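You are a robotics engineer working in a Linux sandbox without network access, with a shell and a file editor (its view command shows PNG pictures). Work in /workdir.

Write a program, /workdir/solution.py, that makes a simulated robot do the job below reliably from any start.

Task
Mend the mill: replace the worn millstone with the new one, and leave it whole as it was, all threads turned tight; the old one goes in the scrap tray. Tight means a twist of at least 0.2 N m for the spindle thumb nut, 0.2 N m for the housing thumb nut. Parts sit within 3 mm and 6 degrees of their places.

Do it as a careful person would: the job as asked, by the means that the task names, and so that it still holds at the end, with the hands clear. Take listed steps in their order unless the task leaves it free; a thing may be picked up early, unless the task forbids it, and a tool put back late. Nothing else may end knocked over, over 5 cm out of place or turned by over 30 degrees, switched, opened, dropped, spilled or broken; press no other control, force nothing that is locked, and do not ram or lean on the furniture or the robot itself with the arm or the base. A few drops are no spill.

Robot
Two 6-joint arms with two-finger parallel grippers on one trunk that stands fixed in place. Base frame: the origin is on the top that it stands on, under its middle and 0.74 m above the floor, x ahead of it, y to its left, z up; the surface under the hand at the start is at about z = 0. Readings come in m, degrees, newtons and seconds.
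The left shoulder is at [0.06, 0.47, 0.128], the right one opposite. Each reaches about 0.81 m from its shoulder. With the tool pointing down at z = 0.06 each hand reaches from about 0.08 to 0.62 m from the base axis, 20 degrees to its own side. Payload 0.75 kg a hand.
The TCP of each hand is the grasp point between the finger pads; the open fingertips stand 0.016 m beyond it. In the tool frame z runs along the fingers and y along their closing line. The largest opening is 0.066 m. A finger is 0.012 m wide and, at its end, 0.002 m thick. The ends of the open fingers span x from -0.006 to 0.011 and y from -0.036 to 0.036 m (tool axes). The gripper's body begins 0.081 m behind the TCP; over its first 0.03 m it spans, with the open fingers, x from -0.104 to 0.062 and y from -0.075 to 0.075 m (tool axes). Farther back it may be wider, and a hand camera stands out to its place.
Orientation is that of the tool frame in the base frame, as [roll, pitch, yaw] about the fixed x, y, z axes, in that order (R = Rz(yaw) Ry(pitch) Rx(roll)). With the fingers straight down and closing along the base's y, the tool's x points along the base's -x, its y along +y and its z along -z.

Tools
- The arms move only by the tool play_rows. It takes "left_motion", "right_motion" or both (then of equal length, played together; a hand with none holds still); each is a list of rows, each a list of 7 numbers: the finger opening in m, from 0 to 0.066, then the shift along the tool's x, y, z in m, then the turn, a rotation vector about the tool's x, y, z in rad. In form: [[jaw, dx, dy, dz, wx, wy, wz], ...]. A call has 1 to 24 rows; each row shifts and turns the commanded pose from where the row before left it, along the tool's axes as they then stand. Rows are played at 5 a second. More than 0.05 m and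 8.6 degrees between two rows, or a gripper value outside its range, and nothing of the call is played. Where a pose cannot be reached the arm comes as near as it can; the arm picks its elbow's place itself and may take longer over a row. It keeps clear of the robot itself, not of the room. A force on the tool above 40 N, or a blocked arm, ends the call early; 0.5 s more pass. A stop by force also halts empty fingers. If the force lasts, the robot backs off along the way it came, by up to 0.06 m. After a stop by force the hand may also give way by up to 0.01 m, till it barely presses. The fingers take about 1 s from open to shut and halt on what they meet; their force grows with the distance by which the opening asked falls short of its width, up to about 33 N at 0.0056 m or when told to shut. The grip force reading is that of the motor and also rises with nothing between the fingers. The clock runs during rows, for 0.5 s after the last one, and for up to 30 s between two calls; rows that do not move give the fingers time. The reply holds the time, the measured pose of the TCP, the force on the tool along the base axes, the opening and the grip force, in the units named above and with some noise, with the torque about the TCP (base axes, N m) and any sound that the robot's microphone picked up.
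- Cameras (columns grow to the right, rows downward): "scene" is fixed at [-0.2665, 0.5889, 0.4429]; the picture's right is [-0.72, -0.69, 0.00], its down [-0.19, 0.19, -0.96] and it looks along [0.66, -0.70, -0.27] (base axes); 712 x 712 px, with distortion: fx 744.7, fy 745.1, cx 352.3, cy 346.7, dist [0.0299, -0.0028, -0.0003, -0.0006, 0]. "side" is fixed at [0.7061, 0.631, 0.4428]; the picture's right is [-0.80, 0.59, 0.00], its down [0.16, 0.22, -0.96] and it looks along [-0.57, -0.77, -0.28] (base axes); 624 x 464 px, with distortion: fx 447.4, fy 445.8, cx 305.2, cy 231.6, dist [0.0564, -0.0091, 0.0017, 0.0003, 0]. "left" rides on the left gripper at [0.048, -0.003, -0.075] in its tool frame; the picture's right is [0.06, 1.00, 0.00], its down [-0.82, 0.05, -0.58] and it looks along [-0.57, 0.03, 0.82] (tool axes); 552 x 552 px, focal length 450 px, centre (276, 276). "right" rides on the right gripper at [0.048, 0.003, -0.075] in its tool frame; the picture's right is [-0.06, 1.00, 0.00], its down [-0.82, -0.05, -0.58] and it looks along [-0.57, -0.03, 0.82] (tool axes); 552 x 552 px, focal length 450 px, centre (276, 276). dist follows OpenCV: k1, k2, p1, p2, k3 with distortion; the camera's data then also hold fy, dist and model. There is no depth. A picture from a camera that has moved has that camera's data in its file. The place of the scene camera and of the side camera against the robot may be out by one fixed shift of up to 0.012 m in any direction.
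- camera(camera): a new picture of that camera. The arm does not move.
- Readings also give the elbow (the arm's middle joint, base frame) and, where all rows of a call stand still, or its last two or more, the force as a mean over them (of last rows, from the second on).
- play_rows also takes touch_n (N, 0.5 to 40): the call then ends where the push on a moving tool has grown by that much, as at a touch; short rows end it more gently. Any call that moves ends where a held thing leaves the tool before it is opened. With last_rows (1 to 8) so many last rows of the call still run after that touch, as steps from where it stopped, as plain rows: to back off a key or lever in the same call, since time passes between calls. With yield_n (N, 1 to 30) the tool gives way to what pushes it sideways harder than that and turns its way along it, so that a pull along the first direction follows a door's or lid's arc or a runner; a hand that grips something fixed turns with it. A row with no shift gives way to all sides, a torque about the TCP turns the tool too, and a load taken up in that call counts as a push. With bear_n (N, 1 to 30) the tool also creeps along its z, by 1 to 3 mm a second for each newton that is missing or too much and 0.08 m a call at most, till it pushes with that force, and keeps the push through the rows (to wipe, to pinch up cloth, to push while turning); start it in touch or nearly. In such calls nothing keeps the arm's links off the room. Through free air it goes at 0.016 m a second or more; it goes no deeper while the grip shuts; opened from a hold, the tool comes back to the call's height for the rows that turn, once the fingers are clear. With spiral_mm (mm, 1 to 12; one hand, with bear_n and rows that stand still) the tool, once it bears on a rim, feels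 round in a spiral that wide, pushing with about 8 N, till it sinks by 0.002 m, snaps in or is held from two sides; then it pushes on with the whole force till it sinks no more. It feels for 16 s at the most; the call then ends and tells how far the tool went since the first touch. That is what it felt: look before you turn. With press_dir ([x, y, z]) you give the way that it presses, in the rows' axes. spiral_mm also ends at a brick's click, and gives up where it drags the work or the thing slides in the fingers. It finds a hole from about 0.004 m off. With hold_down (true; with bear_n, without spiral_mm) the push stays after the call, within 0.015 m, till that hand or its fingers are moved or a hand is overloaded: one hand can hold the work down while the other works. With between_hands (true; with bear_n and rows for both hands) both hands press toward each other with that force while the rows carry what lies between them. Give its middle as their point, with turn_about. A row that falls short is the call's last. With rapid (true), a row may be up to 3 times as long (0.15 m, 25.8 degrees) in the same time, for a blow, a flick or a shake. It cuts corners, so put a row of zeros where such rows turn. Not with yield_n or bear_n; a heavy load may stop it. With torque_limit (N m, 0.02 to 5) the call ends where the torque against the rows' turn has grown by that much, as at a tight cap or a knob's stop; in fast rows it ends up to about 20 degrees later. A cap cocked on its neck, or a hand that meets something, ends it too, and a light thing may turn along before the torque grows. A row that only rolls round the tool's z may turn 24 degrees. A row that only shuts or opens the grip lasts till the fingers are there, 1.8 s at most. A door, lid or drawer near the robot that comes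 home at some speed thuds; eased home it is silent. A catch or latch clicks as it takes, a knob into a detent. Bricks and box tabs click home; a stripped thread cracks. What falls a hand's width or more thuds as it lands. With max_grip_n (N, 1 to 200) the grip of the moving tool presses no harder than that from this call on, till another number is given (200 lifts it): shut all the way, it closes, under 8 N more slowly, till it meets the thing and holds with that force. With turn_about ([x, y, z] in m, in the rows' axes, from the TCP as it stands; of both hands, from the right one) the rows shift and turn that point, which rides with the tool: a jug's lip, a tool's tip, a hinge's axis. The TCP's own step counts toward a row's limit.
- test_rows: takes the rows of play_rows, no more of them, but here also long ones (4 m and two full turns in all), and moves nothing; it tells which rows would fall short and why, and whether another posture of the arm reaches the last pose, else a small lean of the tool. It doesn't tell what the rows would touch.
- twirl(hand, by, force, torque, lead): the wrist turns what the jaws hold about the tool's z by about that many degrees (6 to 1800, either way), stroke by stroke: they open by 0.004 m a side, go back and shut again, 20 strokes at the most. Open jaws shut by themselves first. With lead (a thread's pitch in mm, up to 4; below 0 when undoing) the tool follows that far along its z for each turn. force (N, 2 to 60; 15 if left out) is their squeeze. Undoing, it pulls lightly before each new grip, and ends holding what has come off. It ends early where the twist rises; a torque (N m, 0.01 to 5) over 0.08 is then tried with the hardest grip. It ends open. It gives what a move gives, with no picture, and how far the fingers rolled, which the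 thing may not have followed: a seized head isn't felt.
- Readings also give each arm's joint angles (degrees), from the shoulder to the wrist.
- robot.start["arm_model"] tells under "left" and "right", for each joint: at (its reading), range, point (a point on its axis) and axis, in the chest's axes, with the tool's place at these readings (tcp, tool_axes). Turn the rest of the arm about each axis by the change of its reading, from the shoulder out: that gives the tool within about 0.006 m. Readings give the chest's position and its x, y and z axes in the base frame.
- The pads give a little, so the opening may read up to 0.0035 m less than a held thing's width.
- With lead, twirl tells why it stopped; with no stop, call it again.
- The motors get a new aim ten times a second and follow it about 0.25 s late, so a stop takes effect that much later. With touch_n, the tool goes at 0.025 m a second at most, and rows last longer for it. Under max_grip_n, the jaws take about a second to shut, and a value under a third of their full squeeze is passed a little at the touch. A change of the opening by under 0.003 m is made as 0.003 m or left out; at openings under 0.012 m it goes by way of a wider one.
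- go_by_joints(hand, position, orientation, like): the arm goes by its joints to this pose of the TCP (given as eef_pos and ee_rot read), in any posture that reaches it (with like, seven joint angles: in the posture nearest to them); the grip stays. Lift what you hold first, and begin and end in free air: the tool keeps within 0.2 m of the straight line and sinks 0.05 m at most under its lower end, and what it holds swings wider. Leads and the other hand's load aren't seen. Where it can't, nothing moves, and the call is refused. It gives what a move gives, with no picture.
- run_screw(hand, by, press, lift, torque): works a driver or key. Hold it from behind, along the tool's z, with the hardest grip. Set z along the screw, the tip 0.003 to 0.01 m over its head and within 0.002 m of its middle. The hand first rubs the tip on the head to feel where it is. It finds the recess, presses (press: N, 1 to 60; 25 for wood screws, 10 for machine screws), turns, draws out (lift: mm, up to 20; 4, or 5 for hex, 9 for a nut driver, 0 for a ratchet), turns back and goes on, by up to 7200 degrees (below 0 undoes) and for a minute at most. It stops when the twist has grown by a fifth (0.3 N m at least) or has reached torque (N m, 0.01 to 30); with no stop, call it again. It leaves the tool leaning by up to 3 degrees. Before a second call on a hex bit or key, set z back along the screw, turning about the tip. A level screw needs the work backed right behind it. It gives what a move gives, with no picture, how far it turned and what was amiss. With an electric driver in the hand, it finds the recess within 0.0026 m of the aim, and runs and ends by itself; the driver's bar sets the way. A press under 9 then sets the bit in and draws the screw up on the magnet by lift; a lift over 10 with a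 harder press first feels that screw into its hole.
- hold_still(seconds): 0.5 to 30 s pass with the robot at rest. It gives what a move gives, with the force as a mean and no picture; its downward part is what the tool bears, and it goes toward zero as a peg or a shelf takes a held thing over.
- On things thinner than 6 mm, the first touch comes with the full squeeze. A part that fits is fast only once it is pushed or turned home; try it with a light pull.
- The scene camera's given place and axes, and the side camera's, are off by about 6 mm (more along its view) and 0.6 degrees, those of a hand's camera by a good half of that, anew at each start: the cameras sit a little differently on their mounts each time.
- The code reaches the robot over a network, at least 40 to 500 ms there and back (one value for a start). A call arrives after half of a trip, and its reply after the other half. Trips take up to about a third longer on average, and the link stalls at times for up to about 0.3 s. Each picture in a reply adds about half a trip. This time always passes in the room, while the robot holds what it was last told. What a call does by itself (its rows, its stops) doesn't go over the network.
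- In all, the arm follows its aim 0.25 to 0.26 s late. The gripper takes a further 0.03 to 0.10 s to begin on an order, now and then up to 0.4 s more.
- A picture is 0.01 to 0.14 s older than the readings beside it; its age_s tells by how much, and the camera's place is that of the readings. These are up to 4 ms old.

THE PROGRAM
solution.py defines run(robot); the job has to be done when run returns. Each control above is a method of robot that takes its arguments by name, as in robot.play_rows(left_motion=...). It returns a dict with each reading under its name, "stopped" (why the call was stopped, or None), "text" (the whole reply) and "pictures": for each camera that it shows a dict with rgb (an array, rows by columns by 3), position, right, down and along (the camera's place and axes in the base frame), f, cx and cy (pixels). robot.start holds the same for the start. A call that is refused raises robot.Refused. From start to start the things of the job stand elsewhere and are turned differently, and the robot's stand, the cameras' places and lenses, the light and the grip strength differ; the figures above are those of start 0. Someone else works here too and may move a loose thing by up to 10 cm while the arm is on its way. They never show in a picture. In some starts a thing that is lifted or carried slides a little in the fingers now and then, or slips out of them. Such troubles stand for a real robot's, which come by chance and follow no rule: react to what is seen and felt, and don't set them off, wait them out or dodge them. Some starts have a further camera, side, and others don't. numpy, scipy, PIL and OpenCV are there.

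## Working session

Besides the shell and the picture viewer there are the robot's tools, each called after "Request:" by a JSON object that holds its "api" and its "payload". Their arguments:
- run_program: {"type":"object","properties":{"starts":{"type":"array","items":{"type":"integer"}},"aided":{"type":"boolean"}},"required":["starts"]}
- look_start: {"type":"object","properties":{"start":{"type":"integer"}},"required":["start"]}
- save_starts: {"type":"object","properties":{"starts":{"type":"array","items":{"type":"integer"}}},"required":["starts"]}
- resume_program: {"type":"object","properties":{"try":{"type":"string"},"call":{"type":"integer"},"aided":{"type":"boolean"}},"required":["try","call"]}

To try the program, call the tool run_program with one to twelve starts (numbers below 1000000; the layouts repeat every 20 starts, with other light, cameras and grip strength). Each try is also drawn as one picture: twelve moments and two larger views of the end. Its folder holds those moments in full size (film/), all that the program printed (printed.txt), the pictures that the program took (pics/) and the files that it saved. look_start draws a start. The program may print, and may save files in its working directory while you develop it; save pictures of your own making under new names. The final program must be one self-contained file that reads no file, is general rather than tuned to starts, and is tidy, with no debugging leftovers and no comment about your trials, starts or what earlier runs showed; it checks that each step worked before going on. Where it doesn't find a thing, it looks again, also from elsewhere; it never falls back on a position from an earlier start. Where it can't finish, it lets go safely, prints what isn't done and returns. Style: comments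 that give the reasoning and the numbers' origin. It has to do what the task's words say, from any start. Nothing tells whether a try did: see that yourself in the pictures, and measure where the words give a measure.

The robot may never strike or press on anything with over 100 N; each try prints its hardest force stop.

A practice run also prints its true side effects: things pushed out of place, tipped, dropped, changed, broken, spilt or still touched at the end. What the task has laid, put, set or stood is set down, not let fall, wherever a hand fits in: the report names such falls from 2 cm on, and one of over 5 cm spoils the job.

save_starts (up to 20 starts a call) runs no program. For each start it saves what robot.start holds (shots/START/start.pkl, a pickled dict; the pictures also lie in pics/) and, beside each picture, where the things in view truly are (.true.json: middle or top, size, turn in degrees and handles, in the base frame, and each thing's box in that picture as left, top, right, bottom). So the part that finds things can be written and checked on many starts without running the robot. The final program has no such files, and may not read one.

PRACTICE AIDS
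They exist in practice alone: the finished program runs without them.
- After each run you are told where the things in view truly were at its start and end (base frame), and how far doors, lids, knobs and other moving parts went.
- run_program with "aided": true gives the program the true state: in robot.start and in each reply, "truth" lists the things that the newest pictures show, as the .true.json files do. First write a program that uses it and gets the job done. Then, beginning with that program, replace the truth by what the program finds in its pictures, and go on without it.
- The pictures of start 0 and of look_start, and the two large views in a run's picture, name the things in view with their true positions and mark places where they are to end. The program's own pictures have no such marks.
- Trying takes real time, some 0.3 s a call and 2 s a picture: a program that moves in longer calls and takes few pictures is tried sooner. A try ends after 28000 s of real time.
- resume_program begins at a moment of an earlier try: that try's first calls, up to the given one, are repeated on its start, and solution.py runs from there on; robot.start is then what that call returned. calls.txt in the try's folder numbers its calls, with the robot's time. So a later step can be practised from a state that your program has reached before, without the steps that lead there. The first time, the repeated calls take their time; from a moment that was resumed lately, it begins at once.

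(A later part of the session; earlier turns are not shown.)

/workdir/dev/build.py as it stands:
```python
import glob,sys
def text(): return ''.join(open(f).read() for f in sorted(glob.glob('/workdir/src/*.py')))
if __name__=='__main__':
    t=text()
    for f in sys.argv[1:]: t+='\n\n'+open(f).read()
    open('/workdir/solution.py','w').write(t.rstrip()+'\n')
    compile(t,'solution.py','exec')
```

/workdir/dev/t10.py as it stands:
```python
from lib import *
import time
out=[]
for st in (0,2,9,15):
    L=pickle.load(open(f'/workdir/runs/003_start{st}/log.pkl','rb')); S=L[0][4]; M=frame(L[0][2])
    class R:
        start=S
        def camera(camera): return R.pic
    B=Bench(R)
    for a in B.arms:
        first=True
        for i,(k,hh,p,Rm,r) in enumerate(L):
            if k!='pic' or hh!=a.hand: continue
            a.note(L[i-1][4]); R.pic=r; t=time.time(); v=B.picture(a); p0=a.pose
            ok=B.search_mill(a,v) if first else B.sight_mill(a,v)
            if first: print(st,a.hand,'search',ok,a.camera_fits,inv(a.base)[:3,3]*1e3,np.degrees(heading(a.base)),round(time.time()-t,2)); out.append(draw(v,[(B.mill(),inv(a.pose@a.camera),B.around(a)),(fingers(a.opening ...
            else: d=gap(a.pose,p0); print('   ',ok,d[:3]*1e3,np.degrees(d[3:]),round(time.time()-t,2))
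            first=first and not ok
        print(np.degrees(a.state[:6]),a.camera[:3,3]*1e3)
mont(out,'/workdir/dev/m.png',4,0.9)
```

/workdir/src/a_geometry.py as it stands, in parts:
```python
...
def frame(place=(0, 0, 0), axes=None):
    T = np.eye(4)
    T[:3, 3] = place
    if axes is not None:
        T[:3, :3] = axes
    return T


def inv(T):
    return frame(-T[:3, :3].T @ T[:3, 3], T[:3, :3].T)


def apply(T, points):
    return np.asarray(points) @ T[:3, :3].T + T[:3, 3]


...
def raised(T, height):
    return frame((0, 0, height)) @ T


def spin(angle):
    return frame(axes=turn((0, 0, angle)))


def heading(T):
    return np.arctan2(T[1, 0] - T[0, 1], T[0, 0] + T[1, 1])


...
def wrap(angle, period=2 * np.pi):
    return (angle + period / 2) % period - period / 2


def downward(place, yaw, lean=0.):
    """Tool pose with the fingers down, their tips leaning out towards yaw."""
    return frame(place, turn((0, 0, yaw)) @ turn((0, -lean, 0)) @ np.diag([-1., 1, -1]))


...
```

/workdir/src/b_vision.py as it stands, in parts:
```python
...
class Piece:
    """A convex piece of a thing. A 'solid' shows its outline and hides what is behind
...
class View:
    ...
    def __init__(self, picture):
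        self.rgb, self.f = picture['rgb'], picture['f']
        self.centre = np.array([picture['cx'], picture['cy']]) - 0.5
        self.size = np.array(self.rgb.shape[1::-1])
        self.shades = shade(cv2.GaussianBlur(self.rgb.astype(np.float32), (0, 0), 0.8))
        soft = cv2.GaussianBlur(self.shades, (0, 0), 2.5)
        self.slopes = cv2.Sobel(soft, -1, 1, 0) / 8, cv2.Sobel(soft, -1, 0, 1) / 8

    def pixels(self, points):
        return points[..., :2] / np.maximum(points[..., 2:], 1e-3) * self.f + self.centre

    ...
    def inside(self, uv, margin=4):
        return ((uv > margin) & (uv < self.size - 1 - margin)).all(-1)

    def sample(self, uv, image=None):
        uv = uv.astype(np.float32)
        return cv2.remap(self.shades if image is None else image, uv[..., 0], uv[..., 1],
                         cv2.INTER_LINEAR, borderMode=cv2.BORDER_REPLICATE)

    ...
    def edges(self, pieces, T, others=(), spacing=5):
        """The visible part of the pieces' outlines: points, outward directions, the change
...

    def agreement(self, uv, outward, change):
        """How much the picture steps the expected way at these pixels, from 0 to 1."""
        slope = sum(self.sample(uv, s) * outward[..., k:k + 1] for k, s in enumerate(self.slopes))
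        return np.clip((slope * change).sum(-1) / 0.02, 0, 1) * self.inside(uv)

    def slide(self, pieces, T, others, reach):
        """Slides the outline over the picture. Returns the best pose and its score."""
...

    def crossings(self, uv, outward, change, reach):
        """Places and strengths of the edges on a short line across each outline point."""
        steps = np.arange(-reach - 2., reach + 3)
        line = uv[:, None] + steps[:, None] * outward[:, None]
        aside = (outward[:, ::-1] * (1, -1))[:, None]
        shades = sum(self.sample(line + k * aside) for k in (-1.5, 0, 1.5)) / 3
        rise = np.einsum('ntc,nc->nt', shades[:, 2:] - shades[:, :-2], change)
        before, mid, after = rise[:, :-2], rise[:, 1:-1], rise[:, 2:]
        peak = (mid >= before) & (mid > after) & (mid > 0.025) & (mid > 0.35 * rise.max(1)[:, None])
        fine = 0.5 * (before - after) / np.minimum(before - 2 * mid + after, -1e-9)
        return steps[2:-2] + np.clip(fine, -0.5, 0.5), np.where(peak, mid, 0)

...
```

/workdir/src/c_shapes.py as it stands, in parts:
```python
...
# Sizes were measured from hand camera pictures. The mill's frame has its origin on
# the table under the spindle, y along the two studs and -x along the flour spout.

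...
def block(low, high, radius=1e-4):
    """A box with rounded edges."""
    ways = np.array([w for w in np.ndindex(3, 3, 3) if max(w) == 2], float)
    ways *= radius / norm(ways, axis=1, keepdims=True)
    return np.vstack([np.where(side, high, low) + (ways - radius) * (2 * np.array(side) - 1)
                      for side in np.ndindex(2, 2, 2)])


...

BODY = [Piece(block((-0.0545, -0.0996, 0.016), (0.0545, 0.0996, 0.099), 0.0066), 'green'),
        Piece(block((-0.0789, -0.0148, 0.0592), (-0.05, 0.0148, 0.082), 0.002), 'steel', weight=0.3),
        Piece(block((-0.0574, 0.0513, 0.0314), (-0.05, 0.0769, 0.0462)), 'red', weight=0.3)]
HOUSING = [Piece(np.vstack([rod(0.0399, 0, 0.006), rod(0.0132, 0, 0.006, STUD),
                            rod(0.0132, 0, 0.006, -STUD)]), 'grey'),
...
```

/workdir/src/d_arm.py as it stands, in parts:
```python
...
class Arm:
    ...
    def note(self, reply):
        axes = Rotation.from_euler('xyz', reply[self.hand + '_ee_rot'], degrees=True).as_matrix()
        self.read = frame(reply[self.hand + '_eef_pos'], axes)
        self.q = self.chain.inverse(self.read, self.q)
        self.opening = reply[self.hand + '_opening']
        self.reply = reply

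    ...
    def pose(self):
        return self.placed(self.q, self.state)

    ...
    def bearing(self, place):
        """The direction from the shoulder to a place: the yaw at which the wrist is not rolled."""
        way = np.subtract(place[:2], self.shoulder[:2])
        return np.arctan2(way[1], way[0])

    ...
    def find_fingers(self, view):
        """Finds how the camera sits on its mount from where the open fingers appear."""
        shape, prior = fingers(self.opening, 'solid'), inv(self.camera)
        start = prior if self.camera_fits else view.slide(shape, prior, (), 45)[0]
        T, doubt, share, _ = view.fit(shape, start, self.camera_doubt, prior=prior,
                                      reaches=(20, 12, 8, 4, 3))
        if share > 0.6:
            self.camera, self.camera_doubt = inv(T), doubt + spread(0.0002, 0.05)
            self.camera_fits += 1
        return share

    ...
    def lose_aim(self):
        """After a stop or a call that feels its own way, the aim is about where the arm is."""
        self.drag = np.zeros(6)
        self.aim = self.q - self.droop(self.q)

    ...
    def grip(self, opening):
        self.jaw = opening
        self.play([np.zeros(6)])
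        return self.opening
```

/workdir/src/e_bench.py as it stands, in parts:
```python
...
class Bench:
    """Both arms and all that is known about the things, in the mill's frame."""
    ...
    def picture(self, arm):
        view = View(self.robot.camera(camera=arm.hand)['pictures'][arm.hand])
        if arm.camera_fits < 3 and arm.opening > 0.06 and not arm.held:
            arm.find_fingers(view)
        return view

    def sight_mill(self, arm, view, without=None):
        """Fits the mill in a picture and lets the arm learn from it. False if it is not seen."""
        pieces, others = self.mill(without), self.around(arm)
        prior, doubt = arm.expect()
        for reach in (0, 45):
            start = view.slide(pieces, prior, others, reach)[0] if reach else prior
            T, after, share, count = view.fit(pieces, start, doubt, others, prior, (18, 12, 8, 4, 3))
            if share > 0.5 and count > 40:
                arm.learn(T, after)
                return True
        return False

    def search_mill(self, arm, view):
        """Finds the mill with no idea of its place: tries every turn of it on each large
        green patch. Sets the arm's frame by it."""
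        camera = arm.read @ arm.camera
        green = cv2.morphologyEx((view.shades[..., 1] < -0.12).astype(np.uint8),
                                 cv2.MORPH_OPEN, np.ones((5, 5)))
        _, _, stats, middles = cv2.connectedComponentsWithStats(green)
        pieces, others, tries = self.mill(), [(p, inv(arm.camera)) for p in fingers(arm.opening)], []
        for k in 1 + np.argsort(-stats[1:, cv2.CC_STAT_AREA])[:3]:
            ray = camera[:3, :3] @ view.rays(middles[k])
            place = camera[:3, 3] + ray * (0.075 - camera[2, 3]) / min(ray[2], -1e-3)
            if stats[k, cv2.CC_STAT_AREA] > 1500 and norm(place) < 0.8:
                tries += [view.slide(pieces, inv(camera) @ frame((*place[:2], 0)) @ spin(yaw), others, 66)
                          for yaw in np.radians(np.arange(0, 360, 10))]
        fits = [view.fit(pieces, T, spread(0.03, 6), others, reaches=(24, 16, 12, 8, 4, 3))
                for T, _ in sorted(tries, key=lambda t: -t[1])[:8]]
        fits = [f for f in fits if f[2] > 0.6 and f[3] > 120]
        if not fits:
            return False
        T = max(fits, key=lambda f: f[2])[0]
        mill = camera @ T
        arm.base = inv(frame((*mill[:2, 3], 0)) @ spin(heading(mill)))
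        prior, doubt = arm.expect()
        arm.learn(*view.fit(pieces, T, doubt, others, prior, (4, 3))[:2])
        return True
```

View /workdir/dev/m.png

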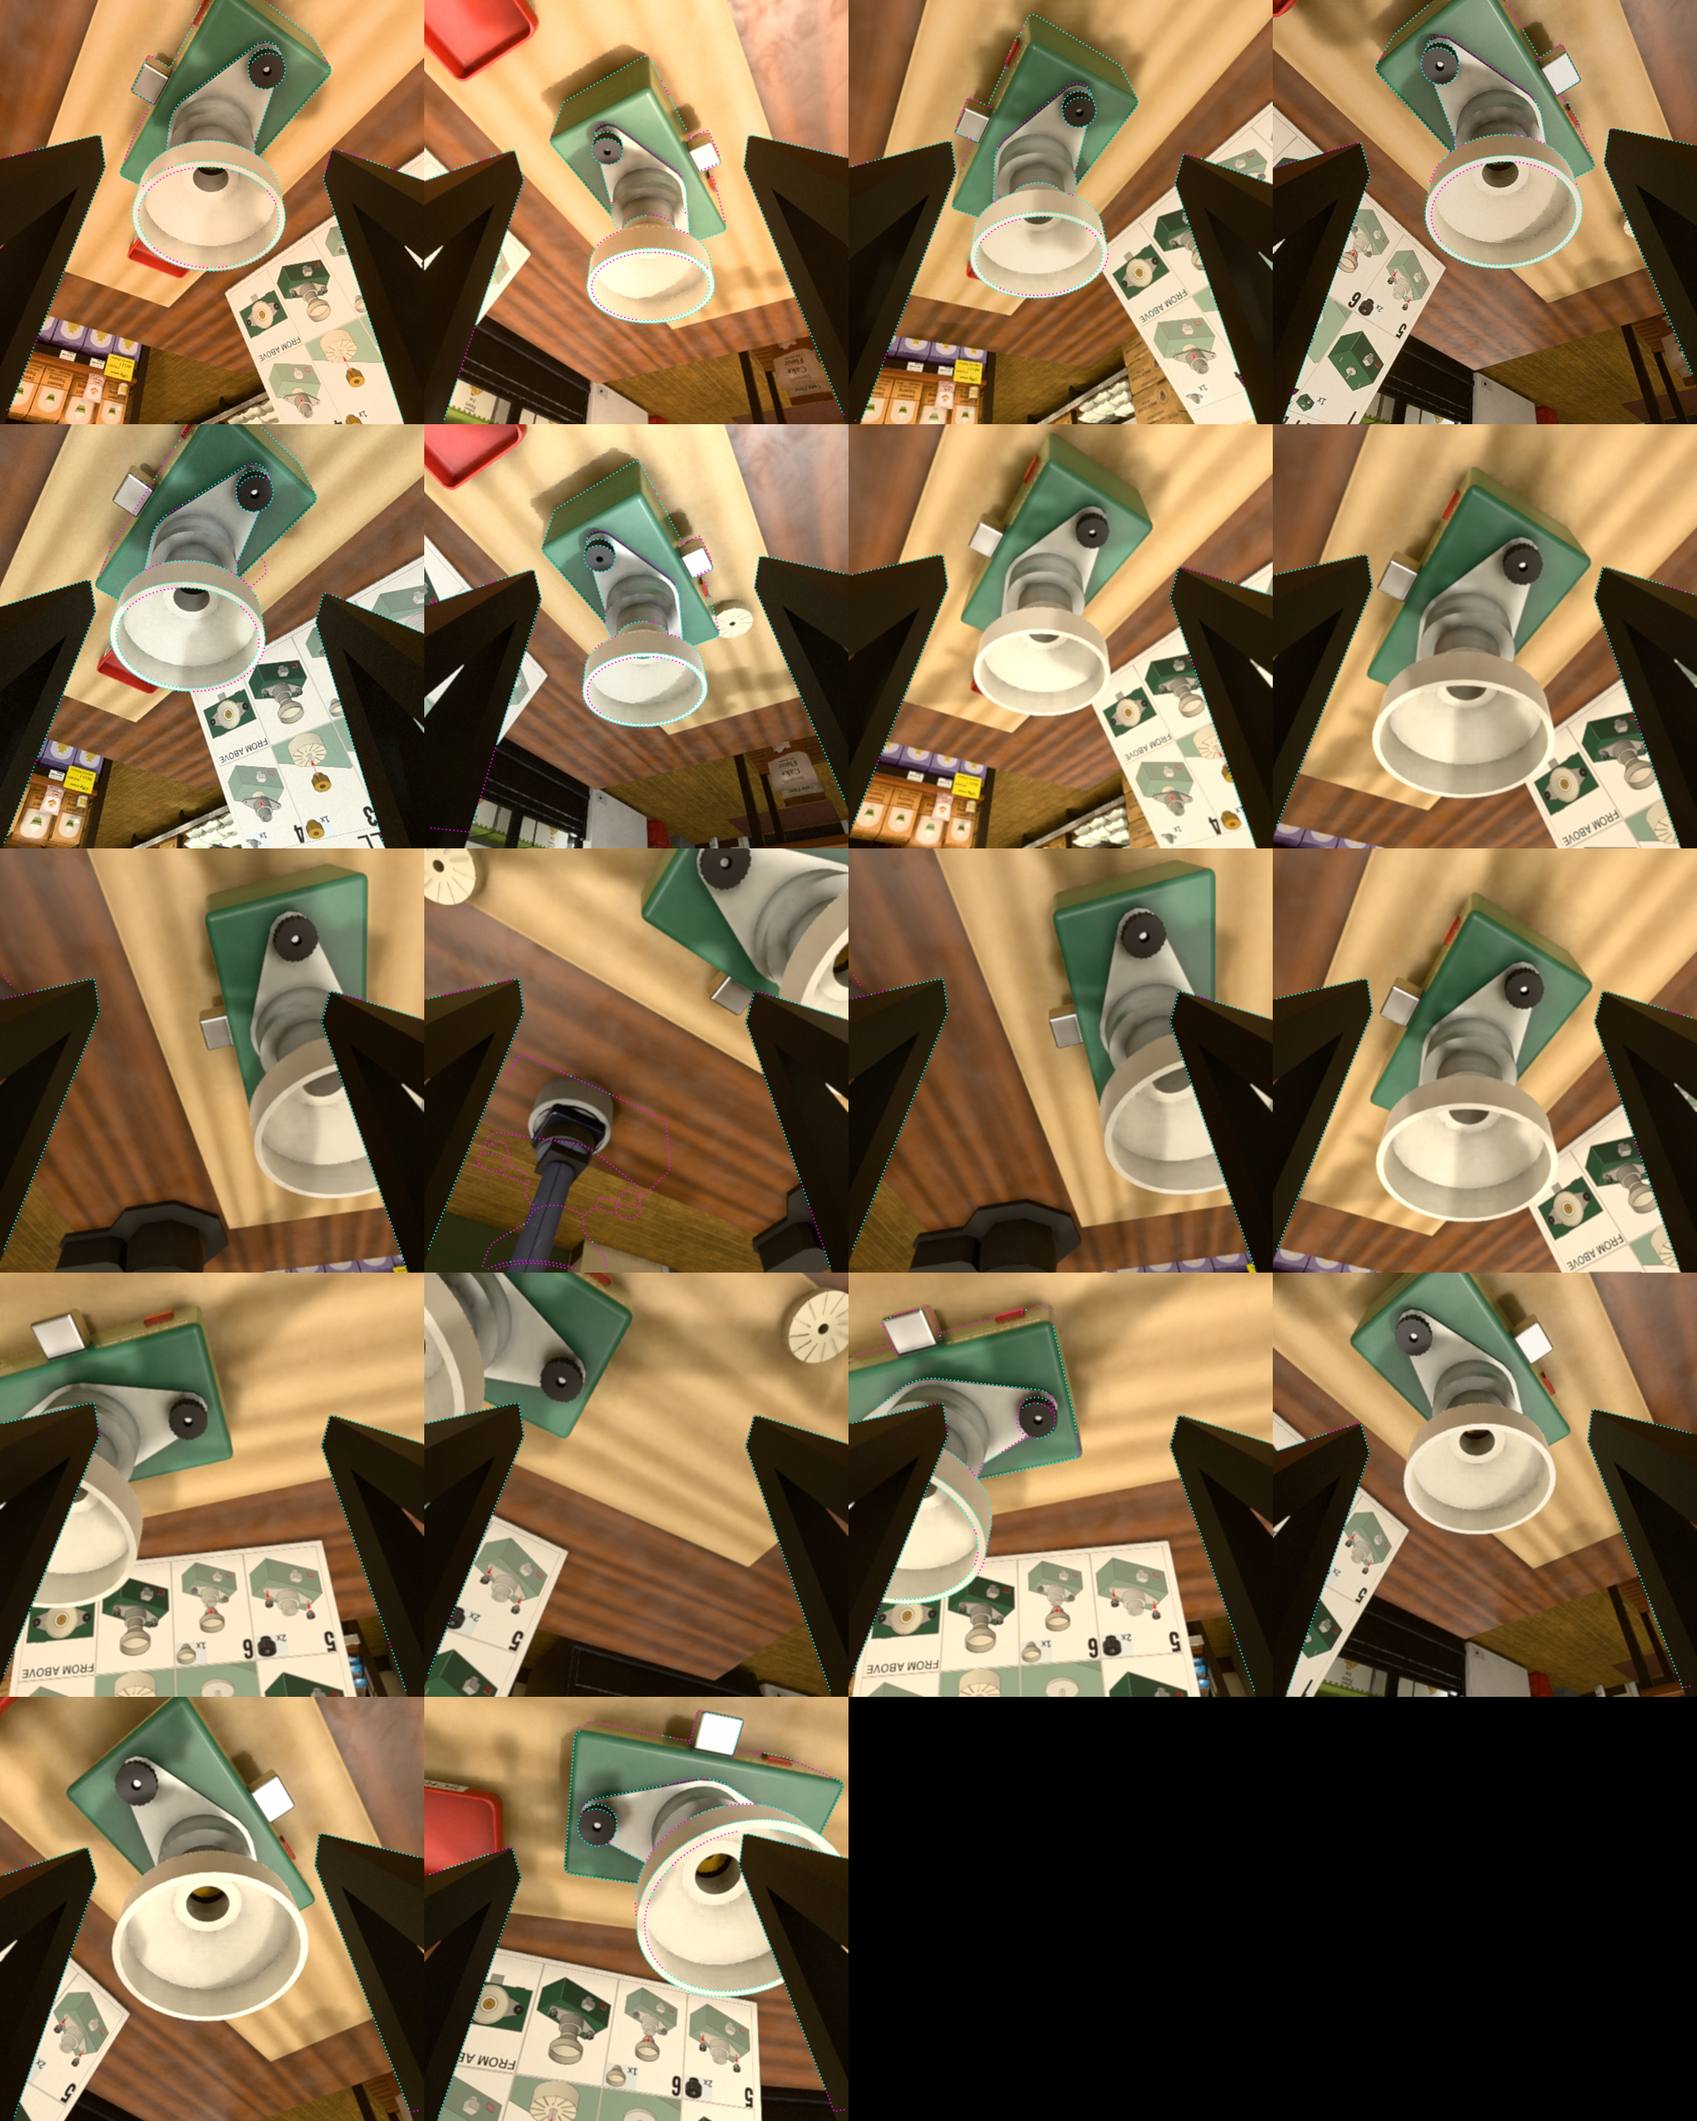

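```bash
cd /workdir; python3 - <<'E'
import re
p='src/b_vision.py'; s=open(p).read()
s=s.replace('''        soft = cv2.GaussianBlur(self.shades, (0, 0), 2.5)
        self.slopes = cv2.Sobel(soft, -1, 1, 0) / 8, cv2.Sobel(soft, -1, 0, 1) / 8
''','''        self.slopes = {}
''')
a=s.index('    def agreement('); b=s.index('    def crossings(')
s=s[:a]+'''    def scan(self, pieces, T, others, shifts, blur=2.5):
        """Tries the outline at each of many shifts. Returns the pose at which the picture
        steps most as expected along it, and a score from 0 to 1."""
        if blur not in self.slopes:
            soft = cv2.GaussianBlur(self.shades, (0, 0), blur) * blur / 8
            self.slopes[blur] = cv2.Sobel(soft, -1, 1, 0), cv2.Sobel(soft, -1, 0, 1)
        points, outward, change, _ = self.edges(pieces, T, others, spacing=8)
        if len(points) < 12:
            return T, 0.
        uv = self.pixels(apply(T, points) + shifts[:, None])
        slope = sum(self.sample(uv, s) * outward[:, k:k + 1] for k, s in enumerate(self.slopes[blur]))
        scores = (np.clip((slope * change).sum(-1) / 0.05, 0, 1) * self.inside(uv)).mean(1)
        return frame(shifts[scores.argmax()]) @ T, scores.max()

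'''+s[b:]
open(p,'w').write(s)
p='src/a_geometry.py'; s=open(p).read()
s+='''def grid(reach, step, axes=np.eye(3)):
    """Shifts on a square grid in the plane of the first two of these axes."""
    marks = np.linspace(-reach, reach, 2 * int(round(reach / step)) + 1)
    return np.array(np.meshgrid(marks, marks)).reshape(2, -1).T @ axes[:3, :2].T


'''
open(p,'w').write(s)
p='src/c_shapes.py'; s=open(p).read()
a=s.index('BODY = ['); b=s.index('HOUSING = [')
s=s[:a]+"BODY = [Piece(block((-0.0545, -0.0996, 0.016), (0.0545, 0.0996, 0.099), 0.0066), 'green')]\n"+s[b:]
s=s.replace("y along the two studs and -x along the flour spout.","y along the two studs and x away from the robot.")
open(p,'w').write(s)
p='src/d_arm.py'; s=open(p).read()
s=s.replace("view.slide(shape, prior, (), 45)[0]","view.scan(shape, prior, (), grid(0.008, 0.0005))[0]")
open(p,'w').write(s)
p='src/e_bench.py'; s=open(p).read()
s=s.replace('''        for reach in (0, 45):
            start = view.slide(pieces, prior, others, reach)[0] if reach else prior
''','''        for reach in (0, 0.02):
            start = view.scan(pieces, prior, others, grid(reach, 0.0015))[0] if reach else prior
''')
s=s.replace('''                tries += [view.slide(pieces, inv(camera) @ frame((*place[:2], 0)) @ spin(yaw), others, 66)
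                          for yaw in np.radians(np.arange(0, 360, 10))]''','''                tries += [view.scan(pieces, inv(camera) @ frame((*place[:2], 0)) @ spin(yaw), others,
                                    grid(0.08, 0.004, inv(camera)), blur=5)
                          for yaw in np.radians(np.arange(-90, 90, 6))]''')
s=s.replace("[:8]]","[:5]]").replace("spin(heading(mill)))","spin(wrap(heading(mill), np.pi)))")
s=s.replace('''        T = max(fits, key=lambda f: f[2])[0]
        mill = camera @ T
''','''        T = max(fits, key=lambda f: f[2])[0]
        if abs(heading(camera @ T)) > np.pi / 2:    # it looks the same when turned half round
            T = T @ spin(np.pi)
        mill = camera @ T
''').replace("spin(wrap(heading(mill), np.pi)))","spin(heading(mill)))")
open(p,'w').write(s)
E
cd dev; python3 t10.py > /tmp/o.txt; grep -c False /tmp/o.txt; grep search /tmp/o.txt; grep '^\[' /tmp/o.txt
```

```text
0
0 left search True 1 [331.14  57.52   0.  ] -4.197525263292161 2.33
0 right search True 1 [316.15  73.09   0.  ] 0.3255475208125019 1.98
2 left search True 1 [290.95 -41.63   0.  ] -0.9626451728355702 2.04
2 right search True 1 [319.66 -30.99   0.  ] -0.5698330650577318 3.41
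9 left search True 1 [311.22  58.88   0.  ] 1.7725258788707015 3.19
9 right search True 1 [323.36  49.03   0.  ] -0.09346589097133266 1.96
15 left search True 1 [311.76 -31.9    0.  ] 0.9131957632635049 1.99
15 right search True 1 [330.22 -37.66   0.  ] -0.966312522127491 1.95
[-1.77 -0.25  0.42  2.03  1.8  -4.16] [ 48.66  -3.59 -75.94]
[-0.32  0.2  -0.07  0.08  1.2  -0.24] [ 48.09   4.04 -75.32]
[ 0.33  0.28 -0.35 -4.37  0.1  -1.08] [ 49.31  -4.46 -74.94]
[-0.13 -0.13 -0.16  0.71  1.01  0.57] [ 44.48   3.28 -70.72]
[-0.15 -0.16 -0.17 -0.71  0.7   1.95] [ 52.68  -1.82 -71.99]
[-0.33  0.05 -0.18  1.66 -1.52 -0.34] [ 48.26   0.48 -79.15]
[ 0.08 -0.08  0.16 -0.11 -0.54  1.01] [ 46.51  -3.14 -75.01]
[-0.18 -0.19 -0.23  2.56  0.67  1.1 ] [ 48.34   5.11 -75.67]
```

```bash
cd /workdir; cat > dev/harness.py <<'E'
"""Development only: logs calls, saves and restores the program's state."""
import pickle,io,time,numpy as np,os
G={}
def _mk(name): return object.__new__(G[name])
class P(pickle.Pickler):
    def persistent_id(s,o): return 'robot' if isinstance(o,Rob) else None
    def reducer_override(s,o):
        n=type(o).__name__
        if n in G and G[n] is type(o) and not isinstance(o,(type,Exception)) and n in('Arm','Chain','Thing','Piece','Bench','Job'):
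            return _mk,(n,),dict(o.__dict__)
        return NotImplemented
class U(pickle.Unpickler):
    def persistent_load(s,p): return s.robot
def dumps(o):
    b=io.BytesIO(); P(b).dump(o); return b.getvalue()
def loads(b,robot=None):
    u=U(io.BytesIO(b)); u.robot=robot; return u.load()
class Rob:
    def __init__(s,robot,g,n=0):
        G.update(g); s.r=robot; s.start=robot.start; s.Refused=robot.Refused; s.n=n; s.f=open('log.pkl','wb'); s.t=open('log.txt','w'); s.truth=robot.start.get('truth'); s.time=robot.start.get('time_s',0); s.t0=time.time()
        s.put('start',{k:v for k,v in robot.start.items()})
    def put(s,tag,o): pickle.dump((s.n,tag,o),s.f); s.f.flush()
    def say(s,*a):
        with np.printoptions(linewidth=220,suppress=True,precision=2): print(f'[{s.n} {s.time:.0f}s r{time.time()-s.t0:.0f}]',*a,file=s.t,flush=True)
    def __getattr__(s,name):
        f=getattr(s.r,name)
        def call(**kw):
            s.n+=1
            r=f(**kw)
            s.time=r.get('time_s',s.time); s.truth=r.get('truth',s.truth)
            s.put(name,(kw,r))
            if name not in('play_rows','camera') or r.get('stopped') or any(k in kw for k in('bear_n','torque_limit','touch_n')):
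                skip=('left_','right_','chest','time_s','left j','right j','truth')
                s.say(name,{k:v for k,v in kw.items() if 'motion' not in k},'|',' / '.join(l for l in r['text'].split('\n') if not l.startswith(skip))[:700])
            return r
        return call
    def snap(s,tag,o):
        open(f'snap_{s.n:04d}_{tag}.pkl','wb').write(dumps(o)); s.say('SNAP',tag)
    def state(s,tag,o): s.put(tag,dumps(o))
def read(d):
    out=[]
    with open(os.path.join(d,'log.pkl'),'rb') as f:
        while True:
            try: out.append(pickle.load(f))
            except EOFError: return out
E
cat > dev/x1.py <<'E'
import sys,traceback
sys.path.insert(0,'/workdir/dev')
import harness
def err(a,T):
    d=gap(a.pose,T); return np.r_[d[:3]*1e3,np.degrees(d[3:])]
def look(B,a,tag=''):
    v=B.picture(a); p=a.pose; ok=B.sight_mill(a,v); B.robot.say('look',a.hand,tag,ok,err(a,p)); B.robot.state('bench',B); return v
def go(B,a,*G,n=1,**k):
    for i in range(n):
        s=a.go(*(G if i==0 else G[-1:]),**k); B.robot.say('go',a.hand,G[-1][:3,3]*1e3,'err',err(a,G[-1]),a.drag,a.reply[a.hand+'_contact_force'],a.opening,s)
def rest(B,a): go(B,a,raised(a.pose,max(0,0.27-a.pose[2,3])),downward((-0.03,a.side*0.36,0.27),a.bearing((-0.03,a.side*0.36))))
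def over(a,p,lean=0.): return downward(p,a.bearing(p),lean)
def park(B,a,t,xy,high):
    T=frame((*xy,BOARD)); tool=T@spin(a.bearing(xy)-a.bearing(a.pose[:3,3]))@inv(t.pose)
    go(B,a,raised(a.pose,high-a.pose[2,3]),raised(tool,high-tool[2,3]),raised(tool,0.03)); look(B,a,'carry')
    go(B,a,raised(tool,0.01)); go(B,a,raised(tool,-0.002),step=0.005,loaded=True)
    a.grip(min(OPEN,a.opening+0.025)); t.pose=a.pose@t.pose; t.holder=a.held=None
    go(B,a,raised(a.pose,0.06)); look(B,a,'parked')
def taken(B,a,t):
    t.pose=inv(a.pose)@t.seat; t.holder=a; a.held=t; t.seated=False; B.robot.say('holds',t.name,a.opening,a.reply[a.hand+'_finger_force'],t.pose[:3,3]*1e3)
def unscrew(B,a,t,z,high):
    T=over(a,t.seat[:3,3]*(1,1,0)+(0,0,z)); a.jaw=0.042
    go(B,a,raised(a.pose,max(0,high-a.pose[2,3])),raised(T,high-z),raised(T,0.04)); look(B,a,'nut')
    go(B,a,raised(T,0.025),n=2); go(B,a,T,n=2,step=0.01); look(B,a,'at nut')
    for k in range(3):
        p=a.pose
        a.note(B.robot.twirl(hand=a.hand,by=-1800,force=25,lead=-1.0)); a.lose_aim()
        B.robot.say('twirled',err(a,p),a.opening,a.reply[a.hand+'_finger_force'],np.degrees(a.q))
        look(B,a,'twirled')
        if a.reply[a.hand+'_finger_force']>3 and a.opening<0.029: break
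    a.grip(0); taken(B,a,t); t.pose=inv(T)@t.seat
    go(B,a,raised(a.pose,0.04),step=0.01); look(B,a,'lifted')
    go(B,a,over(a,a.pose[:3,3]))
def run(robot):
    R=harness.Rob(robot,globals())
    try:
        B=Bench(R)
        for a in B.arms:
            p=(0.24,a.side*0.2,0.33); a.go(downward(p,a.bearing(p)))
            v=B.picture(a); R.say('search',B.search_mill(a,v),a.camera_fits,inv(a.base)[:3,3])
            go(B,a,over(a,(-0.04,a.side*0.14,0.25))); look(B,a)
            rest(B,a)
        R.snap('survey',B)
        a=B.left; o=B.right; t=B.funnel
        yaw=a.bearing((0,0)); p=np.array([np.sin(yaw),-np.cos(yaw),0])*0.0484+(0,0,0.218)
        T=downward(p,yaw); go(B,a,raised(T,0.05)); look(B,a); a.jaw=0.03
        go(B,a,raised(T,0.03),n=2); go(B,a,T,step=0.01,n=2); a.grip(0); taken(B,a,t); look(B,a,'gripped')
        go(B,a,raised(a.pose,0.04),step=0.01); look(B,a,'lifted')
        go(B,o,over(o,(-0.08,-0.2,0.17),0.6)); look(B,o,'side view'); rest(B,o)
        park(B,a,t,(0.09,0.35),0.26); R.snap('funnel',B)
        unscrew(B,a,B.nuts[0],0.127,0.2); R.snap('nut0off',B); park(B,a,B.nuts[0],(-0.02,0.28),0.18); rest(B,a); R.snap('nut0',B)
    except Exception: traceback.print_exc()
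E
python3 dev/build.py dev/x1.py
```

```text
(no output)
```

Request:
{"api": "run_program", "payload": {"starts": [0], "aided": true}}

```text
start 0: the program ran to its end; ended at 183 s after 54 calls; force stops 0; side effects: none; picture: runs/005_start0/film.png
truly, at the start (base frame, m): new millstone middle [0.179, 0.191, 0.024], turned -160.0 degrees; stone housing middle [0.315, 0.065, 0.13], turned -90.0 degrees; mill funnel middle [0.315, 0.065, 0.185], turned -90.0 degrees; spindle thumb nut middle [0.315, 0.065, 0.132], turned -90.0 degrees; housing thumb nut middle [0.315, 0.141, 0.115], turned -90.0 degrees; housing thumb nut middle [0.315, -0.011, 0.115], turned -90.0 degrees; scrap tray top [0.385, -0.165, 0.018], turned -90.0 degrees; flour mill base middle [0.304, 0.065, 0.075], turned -90.0 degrees; mill work board middle [0.325, 0.065, 0.007], turned -90.0 degrees; scrap tray middle [0.385, -0.165, 0.028], turned -90.0 degrees
truly, at the end (base frame, m): new millstone middle [0.179, 0.191, 0.024], turned -160.0 degrees; stone housing middle [0.319, 0.076, 0.13], turned -93.0 degrees; mill funnel middle [0.404, 0.416, 0.05], turned -28.0 degrees; housing thumb nut middle [0.324, 0.152, 0.115], turned -119.0 degrees; housing thumb nut middle [0.316, 0.0, 0.115], turned -93.0 degrees; scrap tray top [0.385, -0.165, 0.018], turned -90.0 degrees; scrap tray middle [0.385, -0.165, 0.028], turned -90.0 degrees; flour mill base middle [0.308, 0.076, 0.075], turned -93.0 degrees; mill work board middle [0.325, 0.065, 0.007], turned -90.0 degrees
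```

```bash
cd /workdir; cat runs/005_start0/log.txt; cat runs/005_start0/printed.txt; tail -30 runs/005_start0/calls.txt
```

```text
[2 3s r6] search True 1 [0.34 0.06 0.  ]
[3 8s r10] go left [-40. 140. 250.] err [-0.19 -0.38 -2.62  0.43  0.25 -0.02] [-1.  1.  1. -1. -1.  1.] [0.7, 0.1, 2.5] 0.066 None
[4 8s r12] look left  True [0.31 2.11 0.81 0.1  0.02 0.1 ]
[5 12s r15] go left [-30. 360. 270.] err [-3.37 -0.    2.17 -0.33 -0.28  0.03] [-1. -1.  1.  1.  1. -1.] [2.9, -3.2, 4.7] 0.066 None
[7 16s r22] search True 1 [0.32 0.07 0.  ]
[8 21s r25] go right [ -40. -140.  250.] err [ 0.66  1.8   1.05  0.34 -0.11  0.05] [ 1.  1. -1.  1. -1. -1.] [-5.8, -10.2, -5.6] 0.066 None
[9 21s r26] look right  True [ 2.24 -2.56 -0.53  0.29  0.09 -0.16]
[10 25s r30] go right [ -30. -360.  270.] err [-1.07 -2.13  1.77  0.07 -0.57  0.2 ] [-1.   -1.    1.   -1.    0.16 -1.  ] [5.5, 4.5, 2.8] 0.066 None
[10 25s r30] SNAP survey
[11 29s r34] go left [-41.84 -24.33 268.  ] err [ 4.3   1.08 -1.32  0.27  0.14  0.4 ] [ 1.  1. -1. -1.  1. -1.] [-5.7, 11.8, -6.7] 0.066 None
[12 29s r36] look left  True [ 6.09  1.17  2.61  0.08  0.42 -0.17]
[13 32s r37] go left [-41.84 -24.33 248.  ] err [ 0.29 -0.66 -2.17  0.05  0.03  0.19] [ 1. -1.  1. -1. -1.  1.] [6.3, -13.2, 5.4] 0.0299 None
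[14 33s r39] go left [-41.84 -24.33 248.  ] err [-0.42  0.74  0.9  -0.14 -0.08 -0.31] [ 0.99 -1.   -1.   -1.    1.   -1.  ] [1.1, 0.5, -4.2] 0.0299 None
[15 36s r41] go left [-41.84 -24.33 218.  ] err [ 0.23 -0.15 -0.66 -0.01 -0.07 -0.19] [ 0.88 -1.    1.   -0.81 -1.    1.  ] [7.0, -12.7, 3.2] 0.0299 None
[16 37s r43] go left [-41.84 -24.33 218.  ] err [-0.77  0.94  1.41  0.28  0.23  0.18] [ 0.82 -0.98 -0.62 -0.13  1.    1.  ] [-0.5, 1.4, -4.1] 0.0299 None
[17 39s r46] holds funnel 0.0023 33.2 [ 0.63 49.02 71.03]
[18 39s r48] look left gripped False [-0.03 -0.38 -0.18 -0.05 -0.14  0.01]
[19 42s r54] go left [-42.03 -25.37 259.96] err [ 0.24  0.06 -1.1  -0.11 -0.04  0.  ] [ 0.75  1.   -1.   -0.12  1.    0.95] [-4.4, 13.0, -7.2] 0.0023 None
[20 42s r55] look left lifted True [ 0.17  0.25  0.05  0.05 -0.07  0.13]
[21 46s r60] go right [ -80. -200.  170.] err [ 1.43  1.02 -0.86 -0.15  0.15  0.01] [ 1.  1.  1. -1. -1. -1.] [0.0, -0.1, 4.0] 0.066 None
[22 46s r61] look right side view True [ 2.27  0.27  0.07  0.18  0.27 -0.35]
[23 51s r67] go right [ -30. -360.  270.] err [-1.2   0.62 -1.65 -0.15  0.45  0.2 ] [-1.  1. -1. -1.  1. -1.] [-4.7, -3.2, -5.4] 0.066 None
[24 56s r75] go left [ 86.38 301.26 115.13] err [-0.52 -0.53 -2.62 -0.25  0.56  0.29] [-0.66  1.    1.    1.   -1.   -1.  ] [0.4, 0.8, 2.2] 0.0023 None
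[25 56s r77] look left carry False [ 0.21 -0.26 -0.08 -0.02 -0.05 -0.06]
[26 58s r79] go left [ 86.38 301.26  95.13] err [-0.22  0.57  0.54  0.16 -0.12 -0.15] [ 0.57  1.    1.   -1.   -1.   -0.65] [1.0, 1.0, 3.0] 0.0021 None
[27 60s r83] go left [ 86.38 301.26  83.13] err [ 0.13 -0.58  0.11 -0.01 -0.13 -0.29] [ 0.23  1.    1.    1.   -1.   -0.33] [0.7, -0.7, 5.1] 0.0023 None
[29 64s r88] go left [ 86.31 300.28 142.27] err [ 0.31 -0.69  2.34 -0.14 -0.25 -0.05] [ 0.09 -1.   -1.    0.75  1.    0.18] [0.8, 0.1, -3.9] 0.0273 None
[30 64s r89] look left parked False [ 0. -0. -0. -0. -0. -0.]
[30 64s r89] SNAP funnel
[31 68s r93] go left [  0.  76. 167.] err [-0.13 -0.19 -1.3   0.18 -0.02 -0.23] [ 1.    1.    1.   -0.99 -1.   -1.  ] [0.9, -0.3, 3.4] 0.0424 None
[32 68s r95] look left nut True [ 0.57  0.23 -0.39 -0.   -0.06  0.08]
[33 71s r96] go left [  0.  76. 152.] err [-0.41 -0.19 -0.53  0.21  0.18 -0.08] [ 0.65  1.    1.    1.   -1.    0.13] [0.7, 0.1, 3.6] 0.0424 None
[34 72s r98] go left [  0.  76. 152.] err [-1.82  0.7  -0.73  0.    0.27  0.02] [ 0.01 -1.    1.    0.71 -1.    0.56] [4.3, -5.8, 0.0] 0.0424 None
[35 74s r100] go left [  0.  76. 127.] err [ 0.81 -0.    0.66  0.13 -0.19 -0.03] [-0.4   1.    1.   -1.   -1.    0.21] [1.1, -0.5, 2.8] 0.0424 None
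[36 76s r102] go left [  0.  76. 127.] err [ 0.31 -0.21 -0.81 -0.   -0.04 -0.02] [-0.7   0.41  1.    1.   -1.   -0.57] [0.9, -2.3, 2.5] 0.0424 None
[37 76s r103] look left at nut True [-0.05 -0.3  -0.06  0.01  0.03 -0.  ]
[38 149s r242] twirl {'hand': 'left', 'by': -1800, 'force': 25, 'lead': -1.0} | fingers rolled: -127.0 / strokes: 5
[38 149s r242] twirled [  1.    -3.29  -5.76   1.28   2.02 172.28] 0.0655 0.0 [ 53.17  13.75  92.63  -0.22  71.36 175.2 ]
[39 149s r244] look left twirled True [1.12 0.23 0.58 0.04 0.   0.08]
[40 154s r255] twirl {'hand': 'left', 'by': -1800, 'force': 25, 'lead': -1.0} | fingers rolled: 0.0 / strokes: 0 / stopped: the jaws are shut, and hold nothing
[40 154s r255] twirled [ 1.02 -0.88 -0.14 -0.28 -0.3  -0.08] 0.025 20.2 [ 53.16  13.74  92.67  -0.29  70.91 175.12]
[41 154s r258] look left twirled True [-0.14 -0.08 -0.05  0.02  0.02  0.01]
[42 156s r264] holds housing nut 0.0247 32.9 [-5.91  0.25 15.65]
[43 158s r275] go left [  3.27  71.38 160.74] err [-10.25  -0.26 -23.99   2.51   2.59  -0.53] [-0.26 -1.   -1.   -0.65  1.    1.  ] [-6.7, 1.4, -36.6] 0.0247 None
[44 158s r278] look left lifted False [-0.12 -0.03 -0.03 -0.01 -0.01 -0.02]
[46 167s r309] go left [ -7.1   71.09 136.72] err [ 12.62  19.16 -13.11   3.31   1.01   2.63] [-1. -1.  1.  1. -1. -1.] [10.1, -7.5, -18.6] 0.0247 None
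[46 167s r309] SNAP nut0off
[47 169s r316] play_rows {} | stopped in row 4 (left hand): the held thing left the tool; the commanded pose is now the measured one
[47 169s r316] go left [-20. 280.  66.] err [  15.68 -149.69  135.43   -1.14   -1.31  -17.  ] [0. 0. 0. 0. 0. 0.] [-0.6, 1.4, -0.2] 0.0 stopped in row 4 (left hand): the held thing left the tool; the commanded pose is now the measured one
[48 169s r318] look left carry False [ 0.25  0.12 -0.07  0.02  0.02 -0.05]
[49 173s r321] go left [-20. 280.  46.] err [-0.67 -0.27 -2.69  0.16  0.18 -0.5 ] [-1.    1.    1.   -0.12 -1.   -1.  ] [-0.4, -0.6, 3.2] 0.0 None
[50 175s r322] go left [-20. 280.  34.] err [-0.55  0.21 -0.83  0.1   0.11  0.37] [-1.    1.    1.    0.87 -1.    1.  ] [0.8, -1.2, 3.2] 0.0 None
[52 179s r326] go left [-20.65 280.13  92.86] err [ 0.34 -0.18  2.29 -0.18 -0.21  0.6 ] [-1.   -1.   -1.    0.49  1.    1.  ] [0.9, -0.5, -4.3] 0.025 None
[53 179s r327] look left parked False [ 0.02  0.02 -0.01  0.    0.   -0.  ]
[54 183s r330] go left [-30. 360. 270.] err [-0.67 -0.43  0.47  0.26  0.04 -0.38] [-1.   -1.    1.   -0.42  1.   -1.  ] [4.4, -2.1, 3.7] 0.025 None
[54 183s r330] SNAP nut0
25 56.2 s camera
26 58.1 s play_rows
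27 60.2 s play_rows
28 61.8 s play_rows
29 63.6 s play_rows
30 64.1 s camera
31 68.2 s play_rows
32 68.8 s camera
33 70.9 s play_rows
34 72.5 s play_rows
35 74.5 s play_rows
36 76.2 s play_rows
37 76.7 s camera
38 149.1 s twirl
39 149.6 s camera
40 153.7 s twirl
41 154.2 s camera
42 155.7 s play_rows
43 157.9 s play_rows
44 158.4 s camera
45 164.8 s play_rows
46 167.1 s play_rows
47 169.4 s play_rows
48 169.9 s camera
49 173.3 s play_rows
50 175.1 s play_rows
51 176.7 s play_rows
52 178.6 s play_rows
53 179.1 s camera
54 182.7 s play_rows
```

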